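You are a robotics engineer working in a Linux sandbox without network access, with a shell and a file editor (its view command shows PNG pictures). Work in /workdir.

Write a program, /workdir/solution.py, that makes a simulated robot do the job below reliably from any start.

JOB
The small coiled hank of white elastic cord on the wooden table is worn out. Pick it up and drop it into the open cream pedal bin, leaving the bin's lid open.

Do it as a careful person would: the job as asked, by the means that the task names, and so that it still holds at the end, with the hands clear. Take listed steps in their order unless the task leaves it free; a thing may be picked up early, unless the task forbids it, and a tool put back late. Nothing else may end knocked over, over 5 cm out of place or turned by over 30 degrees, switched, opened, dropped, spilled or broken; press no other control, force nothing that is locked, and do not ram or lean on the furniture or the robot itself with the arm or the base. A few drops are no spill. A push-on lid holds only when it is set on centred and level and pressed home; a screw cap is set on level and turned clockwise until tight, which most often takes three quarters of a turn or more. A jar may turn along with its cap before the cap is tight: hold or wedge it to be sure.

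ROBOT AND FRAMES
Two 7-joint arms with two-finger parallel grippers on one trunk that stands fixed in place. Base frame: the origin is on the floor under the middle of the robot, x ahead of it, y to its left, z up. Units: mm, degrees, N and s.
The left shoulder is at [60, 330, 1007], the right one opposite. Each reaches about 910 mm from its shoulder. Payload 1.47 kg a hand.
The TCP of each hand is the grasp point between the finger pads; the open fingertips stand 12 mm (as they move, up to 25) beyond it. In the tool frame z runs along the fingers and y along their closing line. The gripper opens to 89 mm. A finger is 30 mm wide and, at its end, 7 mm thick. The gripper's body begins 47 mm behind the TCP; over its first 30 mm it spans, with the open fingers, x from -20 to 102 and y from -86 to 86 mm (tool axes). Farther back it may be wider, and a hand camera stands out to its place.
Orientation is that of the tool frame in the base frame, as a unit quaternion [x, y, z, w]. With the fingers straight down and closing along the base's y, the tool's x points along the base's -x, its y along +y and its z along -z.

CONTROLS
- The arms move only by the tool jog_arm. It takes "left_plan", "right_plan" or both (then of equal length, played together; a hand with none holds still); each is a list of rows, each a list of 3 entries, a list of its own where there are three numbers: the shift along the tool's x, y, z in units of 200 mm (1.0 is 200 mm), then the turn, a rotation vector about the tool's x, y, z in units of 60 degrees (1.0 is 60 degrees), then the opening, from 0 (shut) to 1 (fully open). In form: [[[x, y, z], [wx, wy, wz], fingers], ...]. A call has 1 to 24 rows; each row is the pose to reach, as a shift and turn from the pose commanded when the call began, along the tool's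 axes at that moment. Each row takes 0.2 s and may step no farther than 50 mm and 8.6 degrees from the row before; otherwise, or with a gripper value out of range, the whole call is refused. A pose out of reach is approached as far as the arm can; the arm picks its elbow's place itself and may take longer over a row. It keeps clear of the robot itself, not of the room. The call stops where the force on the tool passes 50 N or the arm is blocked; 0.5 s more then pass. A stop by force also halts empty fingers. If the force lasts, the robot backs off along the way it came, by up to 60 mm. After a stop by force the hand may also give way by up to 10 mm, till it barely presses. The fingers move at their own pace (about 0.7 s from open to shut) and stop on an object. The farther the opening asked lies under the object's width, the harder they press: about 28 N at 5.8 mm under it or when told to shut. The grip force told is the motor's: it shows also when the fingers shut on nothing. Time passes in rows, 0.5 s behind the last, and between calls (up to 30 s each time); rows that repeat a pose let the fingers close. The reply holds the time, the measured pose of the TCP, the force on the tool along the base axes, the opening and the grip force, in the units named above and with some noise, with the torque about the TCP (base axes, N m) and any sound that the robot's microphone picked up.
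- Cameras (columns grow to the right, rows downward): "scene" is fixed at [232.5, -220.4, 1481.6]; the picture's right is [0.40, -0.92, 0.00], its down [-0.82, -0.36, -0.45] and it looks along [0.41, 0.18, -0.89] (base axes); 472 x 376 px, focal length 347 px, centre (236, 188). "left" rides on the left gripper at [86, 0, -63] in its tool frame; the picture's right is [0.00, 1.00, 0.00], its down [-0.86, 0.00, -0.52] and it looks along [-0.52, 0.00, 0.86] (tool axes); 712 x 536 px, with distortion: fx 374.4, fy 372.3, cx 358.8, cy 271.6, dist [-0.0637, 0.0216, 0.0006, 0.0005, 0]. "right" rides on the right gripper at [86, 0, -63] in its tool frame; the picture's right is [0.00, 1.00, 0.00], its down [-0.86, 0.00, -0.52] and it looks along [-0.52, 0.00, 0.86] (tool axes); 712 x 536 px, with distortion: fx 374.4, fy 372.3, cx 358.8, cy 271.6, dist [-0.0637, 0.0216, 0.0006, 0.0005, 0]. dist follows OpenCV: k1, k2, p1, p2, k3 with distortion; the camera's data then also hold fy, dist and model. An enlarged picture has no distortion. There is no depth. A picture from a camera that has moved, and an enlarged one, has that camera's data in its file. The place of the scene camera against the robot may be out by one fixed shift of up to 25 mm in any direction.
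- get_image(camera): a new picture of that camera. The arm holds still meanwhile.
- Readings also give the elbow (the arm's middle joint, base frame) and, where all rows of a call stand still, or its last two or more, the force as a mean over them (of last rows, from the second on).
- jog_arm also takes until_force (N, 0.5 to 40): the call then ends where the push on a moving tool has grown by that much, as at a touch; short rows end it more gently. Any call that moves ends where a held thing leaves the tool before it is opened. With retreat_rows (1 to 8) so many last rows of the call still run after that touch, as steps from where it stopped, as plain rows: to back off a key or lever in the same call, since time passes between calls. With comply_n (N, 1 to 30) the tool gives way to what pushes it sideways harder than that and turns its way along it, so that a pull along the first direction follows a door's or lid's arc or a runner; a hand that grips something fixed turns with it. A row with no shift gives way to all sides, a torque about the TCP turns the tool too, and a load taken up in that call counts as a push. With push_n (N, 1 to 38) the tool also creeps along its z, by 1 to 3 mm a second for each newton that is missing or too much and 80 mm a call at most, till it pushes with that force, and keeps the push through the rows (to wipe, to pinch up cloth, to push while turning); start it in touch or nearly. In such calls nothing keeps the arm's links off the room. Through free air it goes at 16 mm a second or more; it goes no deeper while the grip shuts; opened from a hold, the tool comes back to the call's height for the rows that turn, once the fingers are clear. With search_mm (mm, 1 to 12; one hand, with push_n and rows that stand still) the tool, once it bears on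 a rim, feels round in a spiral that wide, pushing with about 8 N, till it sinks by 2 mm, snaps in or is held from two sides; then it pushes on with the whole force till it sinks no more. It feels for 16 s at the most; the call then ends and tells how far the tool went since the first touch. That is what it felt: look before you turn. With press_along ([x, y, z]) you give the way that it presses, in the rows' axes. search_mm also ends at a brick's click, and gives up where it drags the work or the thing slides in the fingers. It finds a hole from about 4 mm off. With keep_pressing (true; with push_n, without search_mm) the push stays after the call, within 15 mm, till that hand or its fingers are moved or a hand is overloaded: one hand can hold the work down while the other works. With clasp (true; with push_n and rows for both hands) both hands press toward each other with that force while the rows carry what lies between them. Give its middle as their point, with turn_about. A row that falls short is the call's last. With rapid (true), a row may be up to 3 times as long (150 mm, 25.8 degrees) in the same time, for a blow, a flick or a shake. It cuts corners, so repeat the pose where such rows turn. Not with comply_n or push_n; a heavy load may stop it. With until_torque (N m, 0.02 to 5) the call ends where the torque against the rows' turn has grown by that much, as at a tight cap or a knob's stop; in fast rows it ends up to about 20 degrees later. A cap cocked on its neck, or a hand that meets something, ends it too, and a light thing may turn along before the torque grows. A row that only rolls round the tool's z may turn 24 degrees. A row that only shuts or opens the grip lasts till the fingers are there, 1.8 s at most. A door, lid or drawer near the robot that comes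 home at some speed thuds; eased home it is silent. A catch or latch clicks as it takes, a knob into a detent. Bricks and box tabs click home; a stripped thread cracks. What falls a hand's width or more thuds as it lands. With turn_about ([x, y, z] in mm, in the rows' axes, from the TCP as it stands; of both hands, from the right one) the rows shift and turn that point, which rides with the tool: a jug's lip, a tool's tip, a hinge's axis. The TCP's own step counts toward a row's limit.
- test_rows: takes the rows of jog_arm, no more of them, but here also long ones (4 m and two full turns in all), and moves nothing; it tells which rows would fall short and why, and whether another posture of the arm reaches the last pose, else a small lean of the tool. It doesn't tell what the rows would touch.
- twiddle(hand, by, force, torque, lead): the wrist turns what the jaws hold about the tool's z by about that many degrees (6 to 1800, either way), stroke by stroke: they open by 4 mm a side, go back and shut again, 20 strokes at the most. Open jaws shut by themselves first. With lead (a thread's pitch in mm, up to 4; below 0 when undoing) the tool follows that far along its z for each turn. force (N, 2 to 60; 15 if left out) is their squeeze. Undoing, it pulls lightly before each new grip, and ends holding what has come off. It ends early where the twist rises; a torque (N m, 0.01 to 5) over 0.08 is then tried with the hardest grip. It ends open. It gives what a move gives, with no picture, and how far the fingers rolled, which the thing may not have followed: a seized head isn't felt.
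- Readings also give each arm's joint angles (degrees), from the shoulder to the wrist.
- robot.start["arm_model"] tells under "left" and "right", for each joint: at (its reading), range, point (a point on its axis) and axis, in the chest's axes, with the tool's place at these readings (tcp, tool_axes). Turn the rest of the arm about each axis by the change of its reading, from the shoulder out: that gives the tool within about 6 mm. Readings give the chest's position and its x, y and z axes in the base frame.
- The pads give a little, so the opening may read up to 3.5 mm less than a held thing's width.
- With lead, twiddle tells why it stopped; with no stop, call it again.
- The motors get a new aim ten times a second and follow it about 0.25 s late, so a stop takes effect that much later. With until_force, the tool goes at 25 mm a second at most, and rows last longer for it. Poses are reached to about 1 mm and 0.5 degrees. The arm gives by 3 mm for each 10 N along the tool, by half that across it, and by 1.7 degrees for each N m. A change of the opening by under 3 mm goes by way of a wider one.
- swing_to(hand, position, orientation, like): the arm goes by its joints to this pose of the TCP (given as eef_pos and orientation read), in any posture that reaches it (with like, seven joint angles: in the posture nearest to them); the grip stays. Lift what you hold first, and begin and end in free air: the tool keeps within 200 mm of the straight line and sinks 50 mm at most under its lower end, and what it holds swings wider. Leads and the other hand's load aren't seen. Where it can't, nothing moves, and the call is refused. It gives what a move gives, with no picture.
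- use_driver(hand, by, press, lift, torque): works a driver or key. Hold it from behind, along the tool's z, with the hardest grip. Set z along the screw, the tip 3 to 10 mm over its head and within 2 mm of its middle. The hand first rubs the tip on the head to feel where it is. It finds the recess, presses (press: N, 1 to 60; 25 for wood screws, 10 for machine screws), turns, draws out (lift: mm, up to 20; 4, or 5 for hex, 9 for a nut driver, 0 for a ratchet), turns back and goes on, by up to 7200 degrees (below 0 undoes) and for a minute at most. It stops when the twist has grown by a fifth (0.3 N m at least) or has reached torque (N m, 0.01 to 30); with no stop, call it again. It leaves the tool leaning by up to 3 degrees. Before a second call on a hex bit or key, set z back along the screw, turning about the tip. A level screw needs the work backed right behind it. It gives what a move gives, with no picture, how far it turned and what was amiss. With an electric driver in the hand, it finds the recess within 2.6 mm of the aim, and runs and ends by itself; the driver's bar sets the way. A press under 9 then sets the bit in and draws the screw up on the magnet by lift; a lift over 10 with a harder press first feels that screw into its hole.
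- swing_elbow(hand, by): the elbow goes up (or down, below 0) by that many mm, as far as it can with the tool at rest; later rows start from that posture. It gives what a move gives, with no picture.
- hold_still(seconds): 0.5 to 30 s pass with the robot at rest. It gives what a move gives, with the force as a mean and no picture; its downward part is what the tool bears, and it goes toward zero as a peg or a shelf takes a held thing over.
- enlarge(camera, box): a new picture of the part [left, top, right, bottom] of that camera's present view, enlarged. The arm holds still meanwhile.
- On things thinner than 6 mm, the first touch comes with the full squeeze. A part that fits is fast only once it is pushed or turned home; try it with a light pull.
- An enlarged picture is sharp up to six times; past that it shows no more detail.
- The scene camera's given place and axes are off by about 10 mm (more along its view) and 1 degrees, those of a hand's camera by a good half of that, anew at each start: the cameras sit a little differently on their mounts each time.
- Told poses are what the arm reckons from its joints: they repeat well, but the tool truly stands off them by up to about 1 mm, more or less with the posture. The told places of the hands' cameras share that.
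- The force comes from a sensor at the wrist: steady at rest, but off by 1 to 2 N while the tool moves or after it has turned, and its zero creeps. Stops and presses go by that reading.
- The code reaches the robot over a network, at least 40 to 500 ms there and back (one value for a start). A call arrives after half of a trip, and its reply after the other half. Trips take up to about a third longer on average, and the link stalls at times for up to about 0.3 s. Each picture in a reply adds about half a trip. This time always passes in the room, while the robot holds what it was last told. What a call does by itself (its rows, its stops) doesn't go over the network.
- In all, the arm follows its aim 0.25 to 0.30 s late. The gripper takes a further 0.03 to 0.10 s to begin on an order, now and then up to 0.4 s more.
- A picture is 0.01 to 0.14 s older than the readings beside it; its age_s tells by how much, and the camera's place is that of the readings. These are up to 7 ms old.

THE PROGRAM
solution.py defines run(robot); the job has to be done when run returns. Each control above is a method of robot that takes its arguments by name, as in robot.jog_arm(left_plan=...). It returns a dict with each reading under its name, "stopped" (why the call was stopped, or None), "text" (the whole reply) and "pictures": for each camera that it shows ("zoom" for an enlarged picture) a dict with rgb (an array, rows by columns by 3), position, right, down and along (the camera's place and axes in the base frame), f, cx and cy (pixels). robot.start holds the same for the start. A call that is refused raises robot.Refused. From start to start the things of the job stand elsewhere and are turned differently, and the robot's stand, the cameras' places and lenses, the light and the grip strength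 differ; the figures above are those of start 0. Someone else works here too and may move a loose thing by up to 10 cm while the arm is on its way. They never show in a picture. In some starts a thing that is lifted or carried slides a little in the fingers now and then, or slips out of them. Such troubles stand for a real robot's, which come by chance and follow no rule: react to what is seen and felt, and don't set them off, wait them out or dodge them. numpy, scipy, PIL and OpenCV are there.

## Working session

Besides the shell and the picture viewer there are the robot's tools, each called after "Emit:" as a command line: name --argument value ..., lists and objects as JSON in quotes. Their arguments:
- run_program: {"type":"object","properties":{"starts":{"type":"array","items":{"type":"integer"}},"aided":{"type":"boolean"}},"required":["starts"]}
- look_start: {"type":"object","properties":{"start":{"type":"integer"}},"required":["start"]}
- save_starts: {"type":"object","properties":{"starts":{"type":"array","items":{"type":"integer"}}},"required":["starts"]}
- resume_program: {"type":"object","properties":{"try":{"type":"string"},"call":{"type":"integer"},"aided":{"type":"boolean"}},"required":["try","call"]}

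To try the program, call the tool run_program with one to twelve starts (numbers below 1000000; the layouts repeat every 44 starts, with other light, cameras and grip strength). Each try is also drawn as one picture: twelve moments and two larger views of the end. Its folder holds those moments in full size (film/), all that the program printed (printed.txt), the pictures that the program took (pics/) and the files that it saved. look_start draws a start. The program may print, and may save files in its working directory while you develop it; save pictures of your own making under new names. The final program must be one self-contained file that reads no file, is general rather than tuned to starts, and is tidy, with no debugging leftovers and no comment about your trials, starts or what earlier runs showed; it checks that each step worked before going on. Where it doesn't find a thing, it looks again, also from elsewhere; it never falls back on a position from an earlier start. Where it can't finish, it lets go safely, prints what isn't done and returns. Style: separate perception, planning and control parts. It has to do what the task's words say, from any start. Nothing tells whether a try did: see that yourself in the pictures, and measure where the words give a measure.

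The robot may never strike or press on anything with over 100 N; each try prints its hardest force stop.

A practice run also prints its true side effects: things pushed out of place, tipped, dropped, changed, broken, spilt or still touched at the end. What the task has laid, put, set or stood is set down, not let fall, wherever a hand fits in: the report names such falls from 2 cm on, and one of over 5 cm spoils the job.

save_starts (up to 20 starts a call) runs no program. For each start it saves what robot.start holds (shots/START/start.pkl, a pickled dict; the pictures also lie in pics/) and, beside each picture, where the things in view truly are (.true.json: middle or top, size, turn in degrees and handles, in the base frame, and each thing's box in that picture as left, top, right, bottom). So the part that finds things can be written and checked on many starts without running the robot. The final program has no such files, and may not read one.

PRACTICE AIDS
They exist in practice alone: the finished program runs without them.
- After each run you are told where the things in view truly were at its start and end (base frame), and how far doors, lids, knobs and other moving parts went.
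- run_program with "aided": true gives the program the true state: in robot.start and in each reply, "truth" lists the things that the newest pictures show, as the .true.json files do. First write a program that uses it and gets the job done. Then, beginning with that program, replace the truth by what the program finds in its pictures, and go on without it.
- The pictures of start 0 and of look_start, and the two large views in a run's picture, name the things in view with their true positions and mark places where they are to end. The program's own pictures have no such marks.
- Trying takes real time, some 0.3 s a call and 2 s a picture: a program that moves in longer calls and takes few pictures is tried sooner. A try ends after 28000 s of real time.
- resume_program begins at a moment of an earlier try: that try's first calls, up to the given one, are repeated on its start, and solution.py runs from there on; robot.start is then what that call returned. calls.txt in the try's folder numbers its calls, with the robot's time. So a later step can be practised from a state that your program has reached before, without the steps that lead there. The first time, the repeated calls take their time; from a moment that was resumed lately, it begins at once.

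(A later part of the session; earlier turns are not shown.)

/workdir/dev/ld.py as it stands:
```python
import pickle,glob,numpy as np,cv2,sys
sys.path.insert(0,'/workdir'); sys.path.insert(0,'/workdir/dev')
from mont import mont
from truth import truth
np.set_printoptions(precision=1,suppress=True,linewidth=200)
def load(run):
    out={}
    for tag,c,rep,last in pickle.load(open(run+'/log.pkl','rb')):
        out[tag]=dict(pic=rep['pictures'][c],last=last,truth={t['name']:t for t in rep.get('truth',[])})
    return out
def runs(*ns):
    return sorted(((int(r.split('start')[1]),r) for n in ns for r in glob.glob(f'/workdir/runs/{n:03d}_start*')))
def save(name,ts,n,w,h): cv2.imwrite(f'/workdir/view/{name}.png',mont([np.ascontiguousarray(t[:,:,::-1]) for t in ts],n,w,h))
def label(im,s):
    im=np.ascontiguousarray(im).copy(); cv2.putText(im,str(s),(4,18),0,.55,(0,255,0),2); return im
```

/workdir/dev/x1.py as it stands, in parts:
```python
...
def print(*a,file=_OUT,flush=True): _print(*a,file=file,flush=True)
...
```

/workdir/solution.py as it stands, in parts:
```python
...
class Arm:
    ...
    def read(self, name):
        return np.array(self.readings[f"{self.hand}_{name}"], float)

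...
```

```bash
cd /workdir && cat src/p_plan.py src/r_arm.py
```

```text
# ------------------------------------------------------------------------------------------------ planning

WRIST_BEHIND_TIP = 272.0
WRIST_OFFSET = 76.0  # of the wrist joint from the tool's axis
WRIST_REACH = (230.0, 647.0)  # from the shoulder
MOST_TWIST = 125.0  # of the heading against the arm's own direction

# Spheres round the hand, with a margin: middle from the fingertips along the tool's axes, and radius.
FINGER_SPHERE = ((0, 0, -25), 35)
HAND_SPHERES = [((0, 30, -75), 40), ((0, -30, -75), 40), ((86, 0, -91), 55), ((50, 0, -125), 55),
                ((0, 0, -135), 65), ((0, 0, -205), 85), ((0, 0, -WRIST_BEHIND_TIP), 85)]
# Round wrist and forearm: middle from the wrist joint toward the shoulder and outward, and radius.
WRIST_SPHERES = [(0, 0, 90), (0, 55, 80), (80, 55, 75), (80, 0, 85), (160, 25, 90), (240, 0, 90)]

HEADINGS, TILTS = np.meshgrid(np.arange(-204, 205, 6.0), np.arange(0, 56, 5.0), indexing="ij")
TURN_COSTS = 0.004 * np.hypot(*(np.indices((3, 3)) - 1))
# How poorly the hank sits between the pads, by the angle of their closing line from the tail's normal.
SEAT_COSTS = np.array([(-90, 3.4), (-75, 4.2), (-60, 4.2), (-44, 2.6), (-28, 1.0), (-12, 0.15), (0, 0.0), (12, 0.3),
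                       (30, 1.3), (45, 2.6), (58, 2.1), (76, 2.1), (90, 3.4)])
NEVER = 1e6
STRIDE = 44.0
GROUND_CLEARANCE = 0.5  # of the fingertips while they grasp
CARRY_HEIGHT = 45.0  # and while they carry
LOWEST_RELEASE = BIN_HEIGHT + 35
RELAY_COST = 2.0
LOOK_HEIGHT = 1075.0  # of the fingertips, above all that stands in the room

WORK_MIDDLE, WORK_RADIUS = np.array([650.0, 0.0, 0.0]), 800.0
SEARCH_PLACES = [np.array([x, y, 0.0]) for y in (150, -250, 550) for x in (750, 450)]


@dataclass
class Plan:
    """Poses from above the hank to where it is let go: over the bin or, for a relay, above a spot on the table."""
    hand: str
    poses: list
    cost: float
    next_hand: str = None  # the hand that takes over after a relay


def unit(vectors):
    return vectors / np.linalg.norm(vectors, axis=-1, keepdims=True)


def wrist_joint(hand, pose):
    """Its place, and the direction along its axis in which the forearm bulges."""
    along = pose.axes[..., 2]
    behind = pose.tip - WRIST_BEHIND_TIP * along
    axis = unit(np.cross(along, SHOULDERS[hand] - behind))
    return behind + WRIST_OFFSET * np.cross(axis, along), SIDES[hand] * axis


def stretch(hand, pose):
    return np.linalg.norm(wrist_joint(hand, pose)[0] - SHOULDERS[hand], axis=-1)


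def in_reach(hand, pose, spare=0.0):
    length, twist = stretch(hand, pose), np.abs(pose.heading - bearing(SHOULDERS[hand], pose.tip))
    return (length > WRIST_REACH[0]) & (length < WRIST_REACH[1] - spare) & (twist < MOST_TWIST)


def in_the_clear(hand, pose, terrain, touching=False):
    """Whether hand and forearm stay off the room; `touching` leaves the fingers out."""
    axes, (wrist, outward) = pose.axes, wrist_joint(hand, pose)
    inward = unit(SHOULDERS[hand] - wrist)
    spheres = [(pose.tip + axes @ middle, radius) for middle, radius in HAND_SPHERES + [FINGER_SPHERE] * (not touching)]
    spheres += [(wrist + back * inward + aside * outward, radius) for back, aside, radius in WRIST_SPHERES]
    return np.all([terrain.clears(centres, radius) for centres, radius in spheres], axis=0)


def strides(*corners):
    """Points along straight legs between the corners, at most one stride apart."""
    points = [corners[0]]
    for a, b in zip(corners, corners[1:]):
        points += list(np.linspace(a, b, int(np.ceil(np.linalg.norm(b - a) / STRIDE - 1e-6)) + 1)[1:])
    return points


def paced(poses, stride):
    """The poses after the first, filled in so that no step is longer than the stride or turns too far."""
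    steps = []
    for a, b in zip(poses, poses[1:]):
        length, turn = np.linalg.norm(b.frame.origin - a.frame.origin), np.hypot(b.heading - a.heading, b.tilt - a.tilt)
        for share in np.linspace(0, 1, int(max(length / stride, turn / 7.9)) + 2)[1:]:
            steps.append(Pose(a.tip + share * (b.tip - a.tip), a.heading + share * (b.heading - a.heading),
                              a.tilt + share * (b.tilt - a.tilt)))
    return steps


def cost_off(heading, tilt, weight=1.0):
    """A cost for every orientation that grows with its difference from the given one."""
    return weight * np.hypot(HEADINGS - heading, TILTS - tilt)


class Course:
    """The cheapest way to turn the tool while its tip passes through given points, in reach and in the clear.

    `end_costs[i]` is the cost of ending at point i in each orientation, `wait_costs[i]` that of turning there.
    """

    def __init__(self, hand, tips, terrain, end_costs, wait_costs):
        self.tips, self.end_costs, self.wait_costs = tips, end_costs, wait_costs
        self.costs = [np.full(HEADINGS.shape, NEVER)] * (len(tips) + 1)
        for i in reversed(range(len(tips))):
            poses = Pose(tips[i], HEADINGS, TILTS)
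            barred = NEVER * ~(in_reach(hand, poses) & in_the_clear(hand, poses, terrain))
            cost, last = np.maximum(np.minimum(end_costs[i], self._after_turn(self.costs[i + 1])), barred), None
            while not np.array_equal(cost, last):
                cost, last = np.maximum(np.minimum(cost, self._after_turn(cost) + wait_costs[i]), barred), cost
            self.costs[i] = cost

    @staticmethod
    def _after_turn(cost):
        return ndimage.grey_erosion(cost, structure=-TURN_COSTS, mode="constant", cval=NEVER)

    def best(self, start_costs):
        """The poses and the cost of the cheapest course, or (None, NEVER)."""
        totals = start_costs + self.costs[0]
        if totals.min() >= NEVER:
            return None, NEVER
        i, (row, column), poses = 0, np.unravel_index(totals.argmin(), totals.shape), []
        while True:
            poses.append(Pose(self.tips[i], HEADINGS[row, column], TILTS[row, column]))
            if np.broadcast_to(self.end_costs[i], totals.shape)[row, column] <= self.costs[i][row, column]:
                return poses, float(totals.min())
            options = np.array([np.pad(cost, 1, constant_values=NEVER)[row:row + 3, column:column + 3] + TURN_COSTS
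                                for cost in (self.costs[i] + self.wait_costs[i], self.costs[i + 1])])
            advance, down, right = np.unravel_index(options.argmin(), options.shape)
            i, row, column = i + advance, row + down - 1, column + right - 1


def plan_travel(hand, start, goal, terrain):
    """Poses that take the hand from one pose to another, going up and down at the lower end as steeply as it can."""
    low, high = sorted((start.tip, goal.tip), key=lambda tip: tip[2])
    for share in (0.7, 0.35, 0.0):
        tips = strides(start.tip, low + share * (high[2] - low[2]) * UP, goal.tip)
        end_costs = [NEVER] * (len(tips) - 1) + [cost_off(goal.heading, goal.tilt)]
        poses, cost = Course(hand, tips, terrain, end_costs, [0.02] * len(tips)).best(cost_off(start.heading, start.tilt))
        if cost < 25:
            return poses[1:-1] + [goal]
    return None


def way_back(poses, here):
    """The poses that were passed on the way here, last first."""
    nearest = min(range(len(poses)), key=lambda i: np.linalg.norm(poses[i].frame.carry((100, 0, 0)) - here.frame.carry((100, 0, 0))))
    return poses[nearest::-1]


def nearest_hand(place):
    return min(SHOULDERS, key=lambda hand: span(SHOULDERS[hand], place))


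def parking_pose(hand):
    return Pose(np.array([330.0, 600.0 * SIDES[hand], LOOK_HEIGHT]), 45.0 * SIDES[hand], 0.0)


def overhead_pose(hand, target):
    """A pose from which the hand camera looks straight down, as nearly above the target as the arm reaches."""
    heading = bearing(SHOULDERS[hand], target)
    distances = np.arange(max(span(SHOULDERS[hand], target) - 50, 340), 250, -10)
    tips = (at_height(SHOULDERS[hand] + distance * level(heading), LOOK_HEIGHT) for distance in distances)
    return next(pose for pose in (Pose(tip, heading, 30.0) for tip in tips) if in_reach(hand, pose, spare=44))


def stereo_poses(hand, target):
    pose = overhead_pose(hand, target)
    return [replace(pose, tip=pose.tip + aside * level(pose.heading + 90)) for aside in (30, -30)]


def plan_rise(hand, start, terrain):
    """Poses up to the look height: round what is known to stand there, else straight up and within reach."""
    way = terrain and plan_travel(hand, start, overhead_pose(hand, start.tip), terrain)
    shoulder = SHOULDERS[hand]
    top = shoulder + min(span(shoulder, start.tip), 480) * level(bearing(shoulder, start.tip))
    return way or [replace(start, tip=at_height(top, LOOK_HEIGHT))]


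def grasp_pose(hank, heading, tilt):
    """The pose in which the pads, just clear of the ground, lie on the hank's outermost points."""
    ahead, across, slope = level(heading), level(heading + 90), np.tan(np.radians(np.maximum(tilt, 1e-3)))
    outline = hank.outline - hank.centre
    along, depth = ahead @ outline.T, across @ outline.T
    middle = (depth.max(-1) + depth.min(-1)) / 2
    weights = [np.exp(side * depth / 0.7) for side in (1, -1)]
    contact = sum((weight * along).sum(-1) / weight.sum(-1) for weight in weights) / 2
    half = HANK_THICKNESS / 2
    corner = contact - (np.minimum(FINGER_WIDTH, half / slope) - half * slope) / 2  # the pads' lowest corner
    pose = Pose(at_height(hank.centre, hank.ground + GROUND_CLEARANCE), heading, tilt)
    offset = middle[..., None] * across + corner[..., None] * ahead + FINGER_WIDTH / 2 * pose.axes[..., 0]
    return replace(pose, tip=pose.tip + offset)


def lean_cost(tilt):
    return 0.7 * (tilt / 30) ** 2


def grasp_costs(hand, hank, terrain, missed=()):
    """For each orientation: how poorly the pads would hold the hank, NEVER where the hand can't get there."""
    poses = grasp_pose(hank, HEADINGS, TILTS)
    off_tail = wrap(hank.side * (HEADINGS + 90 - hank.yaw) - TAIL_NORMAL, 180)
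    costs = np.interp(off_tail, *SEAT_COSTS.T)
    under_fingers = terrain.index([poses.tip + poses.axes @ (x, y, 0) for x in (-20, 0, 15) for y in (-38, -28, 28, 38)])
    tops, broad_tops = terrain.top[under_fingers], ndimage.grey_opening(terrain.top, 5)[under_fingers]
    costs += 3 * (np.maximum(broad_tops - 7, tops - 18).max(0) > hank.ground) + 0.3 * (tops < hank.ground - 20).mean(0)
    costs += lean_cost(TILTS) + np.abs(HEADINGS - bearing(SHOULDERS[hand], hank.centre)) / 500
    costs += sum(np.abs(wrap(HEADINGS - heading, 180)) < 9 for heading in missed)
    costs += np.interp(stretch(hand, poses) - WRIST_REACH[1], (-10, 0), (0, 0.5))
    return np.where(in_reach(hand, poses) & in_the_clear(hand, poses, terrain, touching=True), costs, NEVER)


def safest_turning_point(start, goal, terrain):
    """The point to carry the hank through so that it spends as little of the way as possible over the floor."""
    risk = terrain.slip_risk()
    options = np.vstack([terrain.cells[terrain.depth_in(terrain.table) > 15], start])
    shares = np.linspace(0, 1, 30)[:, None, None]
    totals = sum(risk[terrain.index(end + shares * (options - end))].mean(0) * span(options, end) for end in (start, goal))
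    return at_height(options[(totals + 0.01 * span(options, goal)).argmin()], start[2])


def plan_drop(hand, start, start_costs, terrain):
    """The best way from `start` to a low release over the bin's mouth."""
    risk, centre, plans = terrain.slip_risk(), terrain.bin.centre, []
    over_table = terrain.table[terrain.index(start)]
    routes = [([safest_turning_point(start, centre, terrain)], 0.0)] * bool(over_table) + [([], 0.5)]
    for via, route_cost in routes:
        for drop in [centre, *(centre + 45 * level(np.arange(0, 360, 60.0)))]:
            tips = strides(start, *via, at_height(drop, start[2]), at_height(drop, LOWEST_RELEASE))
            fall_costs = np.interp([tip[2] for tip in tips], (LOWEST_RELEASE, 500, 600, 800), (0, 0.6, 2.5, 8))
            end_costs = [cost + TILTS / 400 if span(tip, drop) < 1 else NEVER for tip, cost in zip(tips, fall_costs)]
            wait_costs = [0.01 + 0.2 * risk[terrain.index(tip)] + 0.03 * (not terrain.table[terrain.index(tip)])
                          for tip in tips]
            poses, cost = Course(hand, tips, terrain, end_costs, wait_costs).best(start_costs)
            if poses:
                plans.append(Plan(hand, poses, cost + route_cost + span(drop, centre) / 150))
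    return min(plans, key=lambda plan: plan.cost, default=None)


def plan_relay(hank, start, grasps, terrain):
    """The best way to move the hank to a spot of bare table from which a hand can take it well and get low at the bin."""
    hand = min(grasps, key=lambda name: grasps[name].min())
    room = terrain.depth_in(terrain.bare)
    spots, cramped = terrain.cells[room > 50], (90 - room[room > 50]).clip(min=0)
    if grasps[hand].min() >= NEVER or not len(spots):
        return None
    first = np.unravel_index(grasps[hand].argmin(), HEADINGS.shape)
    start_costs = np.where(grasps[hand] == grasps[hand][first], 0, NEVER)
    plans = []
    for taker, shoulder in SHOULDERS.items():
        spot = spots[(span(spots, shoulder).clip(min=600) + 0.3 * span(spots, terrain.bin.centre) + cramped).argmin()]
        facing = bearing(shoulder, spot)
        moved = Hank(at_height(spot, hank.centre[2]), facing + 90 - hank.side * TAIL_NORMAL, hank.side)
        above = at_height(spot, start[2])
        onward = plan_drop(taker, above, grasp_costs(taker, moved, terrain), terrain)
        askew = np.abs(wrap(hank.yaw + HEADINGS - HEADINGS[first] - moved.yaw, 180))
        tips = strides(start, safest_turning_point(start, above, terrain), above)
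        end_costs = [NEVER] * (len(tips) - 1) + [askew / 60 + np.abs(TILTS - TILTS[first]) / 10]
        poses, cost = Course(hand, tips, terrain, end_costs, [0.01] * len(tips)).best(start_costs)
        if onward and poses:
            plans.append(Plan(hand, poses, RELAY_COST + cost + onward.cost, taker))
    return min(plans, key=lambda plan: plan.cost, default=None)


def plan_job(hank, terrain, ready_hand, missed, may_relay):
    """The best plan for the hank as it lies, or None; the hand that is already there is preferred."""
    start = at_height(hank.centre, hank.ground + CARRY_HEIGHT)
    grasps = {hand: grasp_costs(hand, hank, terrain, missed) + 0.4 * (hand != ready_hand) for hand in SHOULDERS}
    plans = [plan_drop(hand, start, costs, terrain) for hand, costs in grasps.items() if costs.min() < NEVER]
    if may_relay and all(plan is None or plan.cost > RELAY_COST for plan in plans):
        plans.append(plan_relay(hank, start, grasps, terrain))
    return min((plan for plan in plans if plan), key=lambda plan: plan.cost, default=None)


# ------------------------------------------------------------------------------------------------- control

LIGHT_GRIP = (0.95, 1.9)  # N; ample for the hank, which a hard grip squeezes out of the fingertips
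SEATING_GRIP = 3.6  # enough to turn it on the table until it lies squarely between the pads
GRIP_STIFFNESS = 3.3  # N for each mm that the asked gap lies under the hank's width
SLACK_GRIP = 0.45
SETTLING_TIME = 1.2


class Halt(Exception):
    """The job can't go on; the message says why."""


def enlarged(robot, camera, view, points):
    """A view of the part of a camera's present view that shows these points, at most six times enlarged."""
    pixels = view.project(points).reshape(-1, 2)
    half = view.size / 2 * np.clip((np.ptp(pixels, axis=0) / view.size).max(), 1 / 6, 1)
    middle = np.clip((pixels.min(0) + pixels.max(0)) / 2, half, view.size - half)
    reply = robot.enlarge(camera=camera, box=[int(edge) for edge in (*(middle - half), *(middle + half))])
    return View(reply["pictures"]["zoom"], view.tool, view.gap, view.shift)


class Arm:
    """One arm with its gripper and camera."""

    def __init__(self, robot, hand):
        self.robot, self.hand, self.readings = robot, hand, robot.start
        self.aim, self.asked_gap = self.frame, OPEN_GAP
        camera = View(robot.start["pictures"][hand]).frame
        self.tool_in_camera = camera.inverse.then(self.frame)
        self.camera_shift, self.finger_views = np.zeros(3), []

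    def read(self, name):
        return np.array(self.readings[f"{self.hand}_{name}"], float)

    @property
    def frame(self):
        return Frame(self.read("eef_pos"), Rotation.from_quat(self.read("orientation")).as_matrix())

    @property
    def pose(self):
        """The pose that the arm aims at; the last joint tells on which turn its heading lies."""
        _, across, along = self.aim.axes.T
        rough = bearing(SHOULDERS[self.hand], self.aim.origin) + SIDES[self.hand] * self.read("joint angles")[6]
        heading = rough + wrap(np.degrees(np.arctan2(across[0], -across[1])) - rough)
        return Pose(self.aim.carry((0, 0, TIP_SHUT)), heading, np.degrees(np.arctan2(along @ level(heading), -along[2])))

    def _arrived(self, readings, aim):
        """Take in the outcome of a move and tell whether it reached its aim."""
        self.readings = readings
        arrived = not readings["stopped"] and np.linalg.norm(self.frame.origin - aim.origin) < 10
        self.aim = aim if arrived else self.frame
        return arrived

    def _jog(self, frames, **options):
        steps = [self.aim.inverse.then(frame) for frame in frames]
        rows = [[(step.origin / 200).tolist(), (Rotation.from_matrix(step.axes).as_rotvec(degrees=True) / 60).tolist(),
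                 self.asked_gap / FULL_GAP] for step in steps]
        try:
            return self._arrived(self.robot.jog_arm(**{f"{self.hand}_plan": rows}, **options), frames[-1])
        except self.robot.Refused:
            return False

    def settle(self):
        """Let the arm come to rest; later moves are reckoned from where it really is."""
        self.readings = self.robot.hold_still(seconds=SETTLING_TIME)
        self.aim = self.frame

    def follow(self, poses, stride=47.0, **options):
        """Move through the poses and tell whether the last one was reached."""
        frames = [pose.frame for pose in paced([self.pose, *poses], stride)]
        return all(self._jog(frames[first:first + 24], **options) for first in range(0, len(frames), 24))

    def swing(self, pose):
        """Go through free air to the pose, in an elbow-up posture."""
        side, frame = SIDES[self.hand], pose.frame
        direction = float(bearing(SHOULDERS[self.hand], frame.origin))
        posture = [-side * direction, 15, 0, 105, 0, 55, float(side * wrap(pose.heading - direction))]
        try:
            return self._arrived(self.robot.swing_to(hand=self.hand, position=frame.origin.tolist(), like=posture,
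                                                     orientation=Rotation.from_matrix(frame.axes).as_quat().tolist()), frame)
        except self.robot.Refused:
            return self.follow([pose])

    def rise(self, terrain=None):
        """Go up to the height where the hand is clear of everything."""
        pose = self.pose
        if pose.tip[2] < LOOK_HEIGHT - 20 and not self.follow(plan_rise(self.hand, pose, terrain)):
            raise Halt(f"the {self.hand} hand can't get clear")

    def park(self, terrain=None):
        """Take the hand out of the other one's way and out of the scene camera's view."""
        parked = parking_pose(self.hand)
        if np.linalg.norm(self.pose.tip - parked.tip) > 20:
            self.rise(terrain)
            if not self.swing(parked):
                raise Halt(f"the {self.hand} hand can't be parked")

    def touch_down(self):
        """Sink gently from about the carrying height; return the height of the ground that is felt, or None."""
        self.follow([self.pose.raised(-CARRY_HEIGHT - 24)], stride=3.0, until_force=3)
        if not self.readings["stopped"]:
            return None
        return self.frame.carry((-FINGER_WIDTH / 2, 0, tip_beyond(self.read("finger_gap"))))[2]

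    def set_gap(self, gap):
        self.asked_gap = float(gap)
        self._jog([self.aim] * 3)

    def pinch(self, pose, width):
        """In a pose just off the ground, seat something about this wide between the pads, then ease the grip."""
        self.follow([pose])
        self.settle()
        self.follow([pose])
        free, gap, seated = self.read("force")[2], width - 1.5, False
        for attempt in range(16):
            self.set_gap(gap + 4)  # small steps would be lost in the gripper's play
            self.set_gap(gap)
            force = self.read("grip_force")
            seated = seated or force > SEATING_GRIP
            if self.read("force")[2] - free > 1.5:
                self.follow([self.pose.raised(0.4)])
            elif seated and LIGHT_GRIP[0] <= force <= LIGHT_GRIP[1] + 0.07 * attempt:
                return True
            wanted = np.mean(LIGHT_GRIP) if seated else SEATING_GRIP + 1
            gap += np.clip((force - wanted) / GRIP_STIFFNESS, -1.2, 1.5)
            if gap < np.clip(width - 6, 14.5, 20):
                break
        return False

    def holds(self):
        """Whether something is between the pads; a slack grip is read a second time."""
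        if self.read("grip_force") < SLACK_GRIP:
            self._jog([self.aim] * 2)
        return self.read("grip_force") >= SLACK_GRIP

    def look(self, at_rest=True):
        """A picture from the hand's camera, whose place is corrected by the opened fingers that it shows."""
        if at_rest:
            self.settle()
        view = View(self.robot.get_image(camera=self.hand)["pictures"][self.hand], gap=self.read("finger_gap"))
        view.tool = view.frame.then(self.tool_in_camera)
        if abs(view.gap - OPEN_GAP) < 1:
            self.finger_views = self.finger_views[-2:] + [view]
            shift = mounting_error(self.finger_views)
            self.camera_shift = self.camera_shift if shift is None else shift
        view.shift = self.camera_shift
        return view
```

```bash
cd /workdir && cat src/s_job.py
```

```text
class Job:
    """The steps of the job, each one checked, and what has been learnt about the room."""
    MOST_ATTEMPTS = 14
    MOST_RELAYS = 3

    def __init__(self, robot):
        self.robot = robot
        self.arms = {hand: Arm(robot, hand) for hand in SHOULDERS}
        self.clouds, self.terrain, self.bin, self.empty_bin = {}, None, None, None
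        self.table_height = USUAL_TABLE_HEIGHT
        self.hand, self.place = None, None  # the hand whose turn it is, and where the hank is expected
        self.relays, self.misses = 0, []

    def do(self):
        for arm in self.arms.values():
            arm.set_gap(OPEN_GAP)
            arm.rise()
        self.find_bin()
        for _ in range(self.MOST_ATTEMPTS):
            hank, plan = self.choose_plan()
            if hank is None or self.attempt(hank, plan):
                return
        raise Halt("it could not be held all the way there")

    def choose_plan(self):
        """The hank and a plan for it, after a fresh look at the whole room if need be; neither if it is in the bin."""
        for afresh in (False, True):
            if afresh:
                self.clouds, self.terrain = {}, None
                self.find_bin()
            hank = self.look_for_hank()
            if hank is None:
                return None, None
            self.terrain = Terrain(self.clouds.values(), self.bin, self.table_height)
            missed = [heading for lie, heading in self.misses if lie.lies_as(hank, 10)]
            for self.terrain.tight_spot in (None, hank.centre):
                plan = plan_job(hank, self.terrain, self.hand, missed, self.relays < self.MOST_RELAYS)
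                if plan:
                    return hank, plan
        raise Halt("neither hand has a free way to it and on to the bin")

    def attempt(self, hank, plan):
        """Carry out the plan as far as it works; tell whether the hank ended in the bin."""
        if plan.hand != self.hand:
            self.survey(plan.hand, hank.centre)
        arm, self.hand = self.arms[plan.hand], plan.hand
        if not self.pick_up(arm, hank, plan.poses[0]):
            self.misses.append((hank, plan.poses[0].heading))
            return False
        if plan.next_hand is None:
            return self.drop(arm, plan.poses)
        self.relay(arm, plan.poses)
        self.hand, self.place, self.relays = plan.next_hand, arm.pose.tip, self.relays + 1
        return False

    def park(self, but=None):
        for hand, arm in self.arms.items():
            if hand != but:
                arm.park(self.terrain)

    def scene(self):
        return View(self.robot.get_image(camera="scene")["pictures"]["scene"])

    def survey(self, hand, target):
        """Take a stereo pair from above the target; return its last view and its surface points."""
        self.park(but=hand)
        arm, (first_pose, second_pose) = self.arms[hand], stereo_poses(hand, target)
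        arm.rise(self.terrain)
        if not arm.swing(first_pose):
            raise Halt(f"the {hand} hand was stopped on its way to look")
        first = arm.look()
        if not arm.follow([second_pose]):
            raise Halt(f"the {hand} hand was stopped while it looked")
        second = arm.look()
        first.shift = second.shift
        points = stereo_points(first, second)
        self.clouds[(hand, *np.round(target[:2] / 100))] = points  # a new look at a place replaces the old one
        return second, points

    def find_bin(self):
        """Check from above what looks like the bin to the scene camera, then search the whole floor ahead."""
        self.park()
        for place in bin_mouths(self.scene(), WORK_MIDDLE, WORK_RADIUS, 0.3)[:3] + SEARCH_PLACES:
            for _ in range(2):
                view, points = self.survey(nearest_hand(place), place)
                found = (confirm_bin(mouth, points) for mouth in bin_mouths(view, place, 400, 0.5))
                self.bin = next(filter(None, found), None)
                if self.bin is None:
                    break
                if span(self.bin.centre, place) < 100:
                    self.empty_bin = self.look_into_bin()
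                    return
                place = self.bin.centre
        raise Halt("the open bin was not found")

    def likely_places(self):
        """Where to look for the hank and with which hand, in turn; ends early if it shows in the bin."""
        if self.place is not None:
            yield self.hand, self.place
            if self.shows_in_bin():
                return
        self.park()
        scene = self.scene()
        for spot in pink_spots(scene, at_height(WORK_MIDDLE, self.table_height), WORK_RADIUS, 6):
            hank = find_hank(enlarged(self.robot, "scene", scene, spot), spot, 40)
            if hank:
                yield nearest_hand(hank.centre), hank.centre
        for place in SEARCH_PLACES:
            yield nearest_hand(place), place
        raise Halt("it was not found on the table")

    def look_for_hank(self):
        """The hank, with a hand standing above it, or None if it already lies in the bin."""
        for hand, place in self.likely_places():
            hank = self.survey_hank(hand, at_height(place, self.table_height))
            if hank and span(hank.centre, place) > 100:
                hank = self.survey_hank(hand, hank.centre)
            if hank:
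                if self.terrain is None:
                    self.survey(hand, 0.6 * hank.centre + 0.2 * (SHOULDERS[hand] + self.bin.centre))
                self.hand, self.place = hand, hank.centre
                return hank
        return None

    def survey_hank(self, hand, place):
        """The hank near this place, or None; the first look at it also measures the table's height."""
        view, points = self.survey(hand, place)
        if self.terrain is not None:
            return hank_on_ground(view, levelled(points, self.table_height), place)
        hank = hank_on_ground(view, points, place)
        if hank:
            self.table_height = table_level(points, hank)
        return hank

    def pick_up(self, arm, hank, start):
        """Grasp the hank in the orientation of `start` and lift it; on failure the hand ends open, over the table."""
        def goal(height=0.0):
            return grasp_pose(hank, start.heading, start.tilt).raised(height)

        def sighted(height, tolerance):
            again = find_hank(arm.look(), at_height(hank.centre, height), 40)
            return again if again and again.lies_as(hank, tolerance) else None

        way, expected_ground = plan_travel(arm.hand, arm.pose, goal(CARRY_HEIGHT), self.terrain), hank.ground
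        if not (way and arm.follow(way) and (hank := sighted(hank.centre[2], 25))):
            return False
        above = goal(CARRY_HEIGHT)
        ground = arm.touch_down() if arm.follow([above]) else None
        if ground is not None and (hank := sighted(ground + HANK_THICKNESS / 2, 14)):
            above = goal(CARRY_HEIGHT)
            if arm.pinch(goal(), hank.width(start.heading + 90)):
                self.table_height += ground - expected_ground
                if arm.follow([above]) and arm.holds():
                    return True
        arm.set_gap(OPEN_GAP)
        arm.follow([above])
        return False

    def set_down(self, arm):
        """Lay what the hand still holds on the table below it and come up again with open fingers."""
        above = arm.pose
        if arm.holds():
            arm.touch_down()
        arm.set_gap(OPEN_GAP)
        arm.follow([above])

    def relay(self, arm, poses):
        if not arm.follow(poses[1:]):
            arm.follow(way_back(poses, arm.pose))
        self.set_down(arm)

    def drop(self, arm, poses):
        """Carry the hank to the bin and let it go low over the mouth; tell whether it shows in there."""
        high = [pose for pose in poses if pose.tip[2] > LID_LEVEL + BIN_RADIUS + 40]
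        way = poses[len(high):]
        arrived = arm.follow(high[1:]) and arm.holds() and self.bin_still_there(arm)
        if arrived and arm.follow(way) and arm.holds():
            arm.set_gap(OPEN_GAP)
            landed = band_shows_in(self.bin, self.bin_bottom(arm))
            arm.follow(way_back(poses[len(high) - 1:], arm.pose))
            return landed or self.shows_in_bin()
        if arm.holds():
            arm.follow(way_back(poses, arm.pose))
            self.set_down(arm)
            self.find_bin()
        else:
            arm.set_gap(OPEN_GAP)
        return False

    def bin_still_there(self, arm):
        for look, tolerance in ((lambda: arm.look(at_rest=False), 25), (self.scene, 45)):
            mouths = bin_mouths(look(), self.bin.centre, 150, 0.4)
            if mouths:
                return span(mouths[0], self.bin.centre) < tolerance
        return False

    def bin_bottom(self, arm):
        return enlarged(self.robot, arm.hand, arm.look(), level_grid(self.bin.bottom, BIN_RADIUS, BIN_RADIUS))

    def look_into_bin(self):
        hand = nearest_hand(self.bin.centre)
        self.survey(hand, self.bin.centre)
        return self.bin_bottom(self.arms[hand])

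    def shows_in_bin(self):
        """Whether the hank shows from above, by its band or, if the pedal's bar hides that, by its white cord."""
        view = self.look_into_bin()
        return band_shows_in(self.bin, view) or cord_has_come_into(self.bin, self.empty_bin, view)


def run(robot):
    job = Job(robot)
    try:
        job.do()
        print("Done: the hank lies in the bin.")
    except (Halt, robot.Refused) as reason:
        print(f"Not done: the hank is not in the bin, because {reason}.")
    try:
        job.park()
    except (Halt, robot.Refused) as reason:
        print(f"Not done: the hands are not both parked, because {reason}.")
```

```bash
cd /workdir && cat dev/dbg.py; cat dev/t15.py; cat dev/lib.py; cat dev/sub.py; ls runs | tail -30; df -h . | tail -1
```

```text
# ======================= DEBUG (not part of the final program)
import pickle, time
np.set_printoptions(precision=1, suppress=True, linewidth=200)
_LOG=[]; _TR=open('trace.txt','w')
def _t(*a): print(*a,file=_TR,flush=True)
def _short(v):
    if isinstance(v,Hank): return f'Hank({v.centre} yaw {wrap(v.yaw):.0f} side {v.side} sc {v.score:.2f})'
    if isinstance(v,Pose): return f'Pose({v.tip} {v.heading:.0f} {v.tilt:.0f})'
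    if isinstance(v,Plan): return f'Plan({v.hand}>{v.next_hand} cost {v.cost:.2f} n {len(v.poses)} {_short(v.poses[0])}..{_short(v.poses[-1])})'
    if isinstance(v,Bin): return f'Bin({v.centre} {v.lid_side})'
    if isinstance(v,Arm): return v.hand
    if isinstance(v,(list,tuple)): return '['+', '.join(_short(x) for x in v)+']' if len(v)<4 else f'[{len(v)}: ..{_short(v[-1])}]'
    if isinstance(v,np.ndarray): return str(v) if v.size<8 else f'arr{v.shape}'
    if isinstance(v,(float,np.floating)): return f'{v:.1f}'
    if isinstance(v,(View,Terrain,Job)): return ''
    return str(v)
_D=[0]
def _trace(f,name,pre=False,keep=False):
    def g(*a,**k):
        s=f"{'  '*_D[0]}{name}({', '.join(x for x in map(_short,a) if x)})"
        if pre: _t(s+' ...')
        _D[0]+=1
        try: r=f(*a,**k)
        finally: _D[0]-=1
        _t((f"{'  '*_D[0]}{name}" if pre else s)+' -> '+_short(r))
        if keep: _LOG.append((name,[x.__dict__ if isinstance(x,(Hank,Terrain)) else None for x in a][0:1],None))
        return r
    return g
for _n in ['find_hank','confirm_bin','bin_mouths','plan_job','plan_travel','table_level','band_shows_in','cord_has_come_into']: globals()[_n]=_trace(globals()[_n],_n)
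for _n in ['survey','find_bin','look_for_hank','pick_up','set_down','relay','drop','bin_still_there','shows_in_bin']: setattr(Job,_n,_trace(getattr(Job,_n),_n,True))
for _n in ['follow','touch_down','pinch','holds']: setattr(Arm,_n,_trace(getattr(Arm,_n),_n))
class _Spy:
    def __init__(s,r): s.r=r; s.start=r.start; s.Refused=r.Refused; s.n=0; s.last={k:v for k,v in r.start.items() if k!='pictures'}
    def __getattr__(s,name):
        def call(**k):
            s.n+=1
            try: L=getattr(s.r,name)(**k)
            except s.r.Refused as e: _t('  '*_D[0]+f'#{s.n} {name} REFUSED {e}'); raise
            if name in('get_image','enlarge'):
                _LOG.append((s.n,name,k,L,s.last)); _t('  '*_D[0]+f"#{s.n} {name} {k} "+' '.join(f"T[{t['name'][:3]} {t['centre']} {t['yaw']}]" for t in L.get('truth',[]) if t['name'][:3] in('ela','ped')))
            else:
                s.last={a:b for a,b in L.items() if a!='pictures'}
                h=s.h=k.get('hand') or ([a[:-5] for a in k if a.endswith('_plan')]+[s.__dict__.get('h','left')])[0]
                ex=[l for l in L['text'].split('\n') if not l.startswith(('left_','right_','chest','time_s')) and 'joints allow' not in l]
                _t('  '*_D[0]+f"#{s.n} t{L['time_s']} {name} {h} n{len(k.get(h+'_plan',[]))} {L[h+'_eef_pos']} ask {k[h+'_plan'][-1][2]*88.9 if h+'_plan' in k else 0:.1f} gap {L[h+'_finger_gap']} gf {L[h+'_grip_force']} F {L[h+'_force']} el {np.round(L[h+'_elbow'])} {(L['stopped'] or '')[:70]} {[e for e in ex if not e.startswith('stopped')] or ''}")
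            return L
        return call
_run=run
def run(robot):
    try: _run(_Spy(robot))
    finally: pickle.dump(_LOG,open('log.pkl','wb'))
_PL=[]; _pj=plan_job
def plan_job(hank,terrain,*a):
    p=_pj(hank,terrain,*a)
    _PL.append(dict(hank=dict(hank.__dict__),terrain={k:v for k,v in terrain.__dict__.items() if k not in('bin','_sphere_floors')},bin=dict(terrain.bin.__dict__),args=a,poses=p and [dict(q.__dict__) for q in p.poses]))
    pickle.dump(_PL,open('plans.pkl','wb')); return p
from lib import *
r=sys.argv[1]; c=np.array([float(x) for x in sys.argv[2].split(',')]+[28.5])
L=pickle.load(open(r+'/log.pkl','rb')); ims=[]
for e in L:
    if e[1]=='enlarge' and e[2]['camera']!='scene':
        v=View(e[3]['pictures']['zoom']); im=(255*(v.rgb/255.)**.5).astype(np.uint8)
        for p in v.project(c+125*level(np.arange(0,360,10.))): cv2.circle(im,(int(p[0]),int(p[1])),2,(0,255,0),-1)
        ims.append(label(im,e[0]))
save('a',ims,3,560,420)
from ld import *
import time
for f in sorted(glob.glob('/workdir/src/[0a-q]*.py')): exec(compile(open(f).read(),f,'exec'))
def Tool(last,h): return Frame(np.array(last[h+'_eef_pos']),Rotation.from_quat(last[h+'_orientation']).as_matrix())
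def V(d,h=None,shift=(0,0,0)): return View(d['pic'],Tool(d['last'],h) if h else None,d['last'][h+'_finger_gap'] if h else 55,shift)
HK='elastic cord hank'
def draw(T,plan=None,hank=None,s=3):
    c=cv2.applyColorMap(np.interp(T.top,[0,700,740,770,1000],[0,70,100,180,255]).astype(np.uint8),cv2.COLORMAP_TURBO)[:,:,::-1].copy()
    c[T.table&~T.bare]=c[T.table&~T.bare]*.6
    c=cv2.resize(c,None,fx=s,fy=s,interpolation=cv2.INTER_NEAREST)
    px=lambda p:(int((p[1]-T.CORNER[1]+5)/10*s),int((p[0]-T.CORNER[0]+5)/10*s))
    if plan:
        for p in plan.poses: cv2.line(c,px(p.tip),px(p.tip+level(p.heading)*(15+p.tilt*2)),(255,255,255),1); cv2.circle(c,px(p.tip),2,(255,0,0),-1)
    return np.ascontiguousarray(c[::-1,::-1][20*s:-10*s,15*s:-30*s])
def sub(f,a,b):
    f='/workdir/src/'+f; s=open(f).read(); assert s.count(a)==1,(f,s.count(a),a); open(f,'w').write(s.replace(a,b))
def between(f,a,b,new):
    f='/workdir/src/'+f; s=open(f).read(); i=s.index(a); j=s.index(b,i+1) if b else len(s); open(f,'w').write(s[:i]+new+s[j:])
039_start15
039_start21
039_start3
040_start44
040_start45
040_start46
040_start47
040_start48
040_start49
040_start51
040_start52
040_start53
040_start54
040_start55
040_start56
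041_start11
041_start20
041_start55
042_start47
042_start49
042_start57
042_start58
042_start59
042_start60
042_start61
042_start62
042_start63
042_start64
042_start65
042_start66
/dev/vda        252G  5.6G   76G   7% /
```

```bash
cd /workdir && awk 'length>120 {print FILENAME": "FNR": "length": "$0}' src/*.py; for f in src/*.py; do echo "$f: head [$(head -1 $f | cut -c1-30)] tail-blank $(tail -3 $f | grep -c '^$')"; done; python - <<'E'
import ast,re
s=''.join(open(f).read() for f in sorted(__import__('glob').glob('/workdir/src/*.py')))
t=ast.parse(s)
names=set()
for n in ast.walk(t):
    if isinstance(n,(ast.FunctionDef,ast.ClassDef)): names.add(n.name)
    if isinstance(n,ast.Assign):
        for tg in n.targets:
            for m in ast.walk(tg):
                if isinstance(m,ast.Name): names.add(m.id)
                if isinstance(m,ast.Attribute): names.add(m.attr)
for n in sorted(names):
    if len(re.findall(r'\b'+n+r'\b',s))<2: print('unused',n)
E
python -m pyflakes solution.py 2>&1 | head; python -m pycodestyle --version
```

```text
src/e_terrain.py: 13: 124:     """Slopes and offset of the bare table top, which lies near this height, or None if the points show too little of it."""
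src/e_terrain.py: 95: 122:             clear |= (span(centres, self.tight_spot) < 100) & (centres[..., 2] > self._lowest_centres(radius - 15)[cells])
src/p_plan.py: 138: 122:         poses, cost = Course(hand, tips, terrain, end_costs, [0.02] * len(tips)).best(cost_off(start.heading, start.tilt))
src/p_plan.py: 146: 133:     nearest = min(range(len(poses)), key=lambda i: np.linalg.norm(poses[i].frame.carry((100, 0, 0)) - here.frame.carry((100, 0, 0))))
src/p_plan.py: 203: 121:     under_fingers = terrain.index([poses.tip + poses.axes @ (x, y, 0) for x in (-20, 0, 15) for y in (-38, -28, 28, 38)])
src/p_plan.py: 217: 123:     totals = sum(risk[terrain.index(end + shares * (options - end))].mean(0) * span(options, end) for end in (start, goal))
src/p_plan.py: 240: 122:     """The best way to move the hank to a spot of bare table from which a hand can take it well and get low at the bin."""
src/r_arm.py: 46: 121:         return Pose(self.aim.carry((0, 0, TIP_SHUT)), heading, np.degrees(np.arctan2(along @ level(heading), -along[2])))
src/r_arm.py: 81: 125:                                                      orientation=Rotation.from_matrix(frame.axes).as_quat().tolist()), frame)
src/0_head.py: head ["""Pick up the hank of elastic] tail-blank 2
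src/a_view.py: head [# ----------------------------] tail-blank 2
src/b_stereo.py: head [def stereo_points(first, secon] tail-blank 2
src/c_hank.py: head [def turned(shape, yaw, side):] tail-blank 2
src/d_bin.py: head [@dataclass] tail-blank 2
src/e_terrain.py: head [def hank_on_ground(view, point] tail-blank 2
src/p_plan.py: head [# ----------------------------] tail-blank 2
src/r_arm.py: head [# ----------------------------] tail-blank 2
src/s_job.py: head [class Job:] tail-blank 0
unused run
python3.13: No module named pyflakes
python3.13: No module named pycodestyle
```

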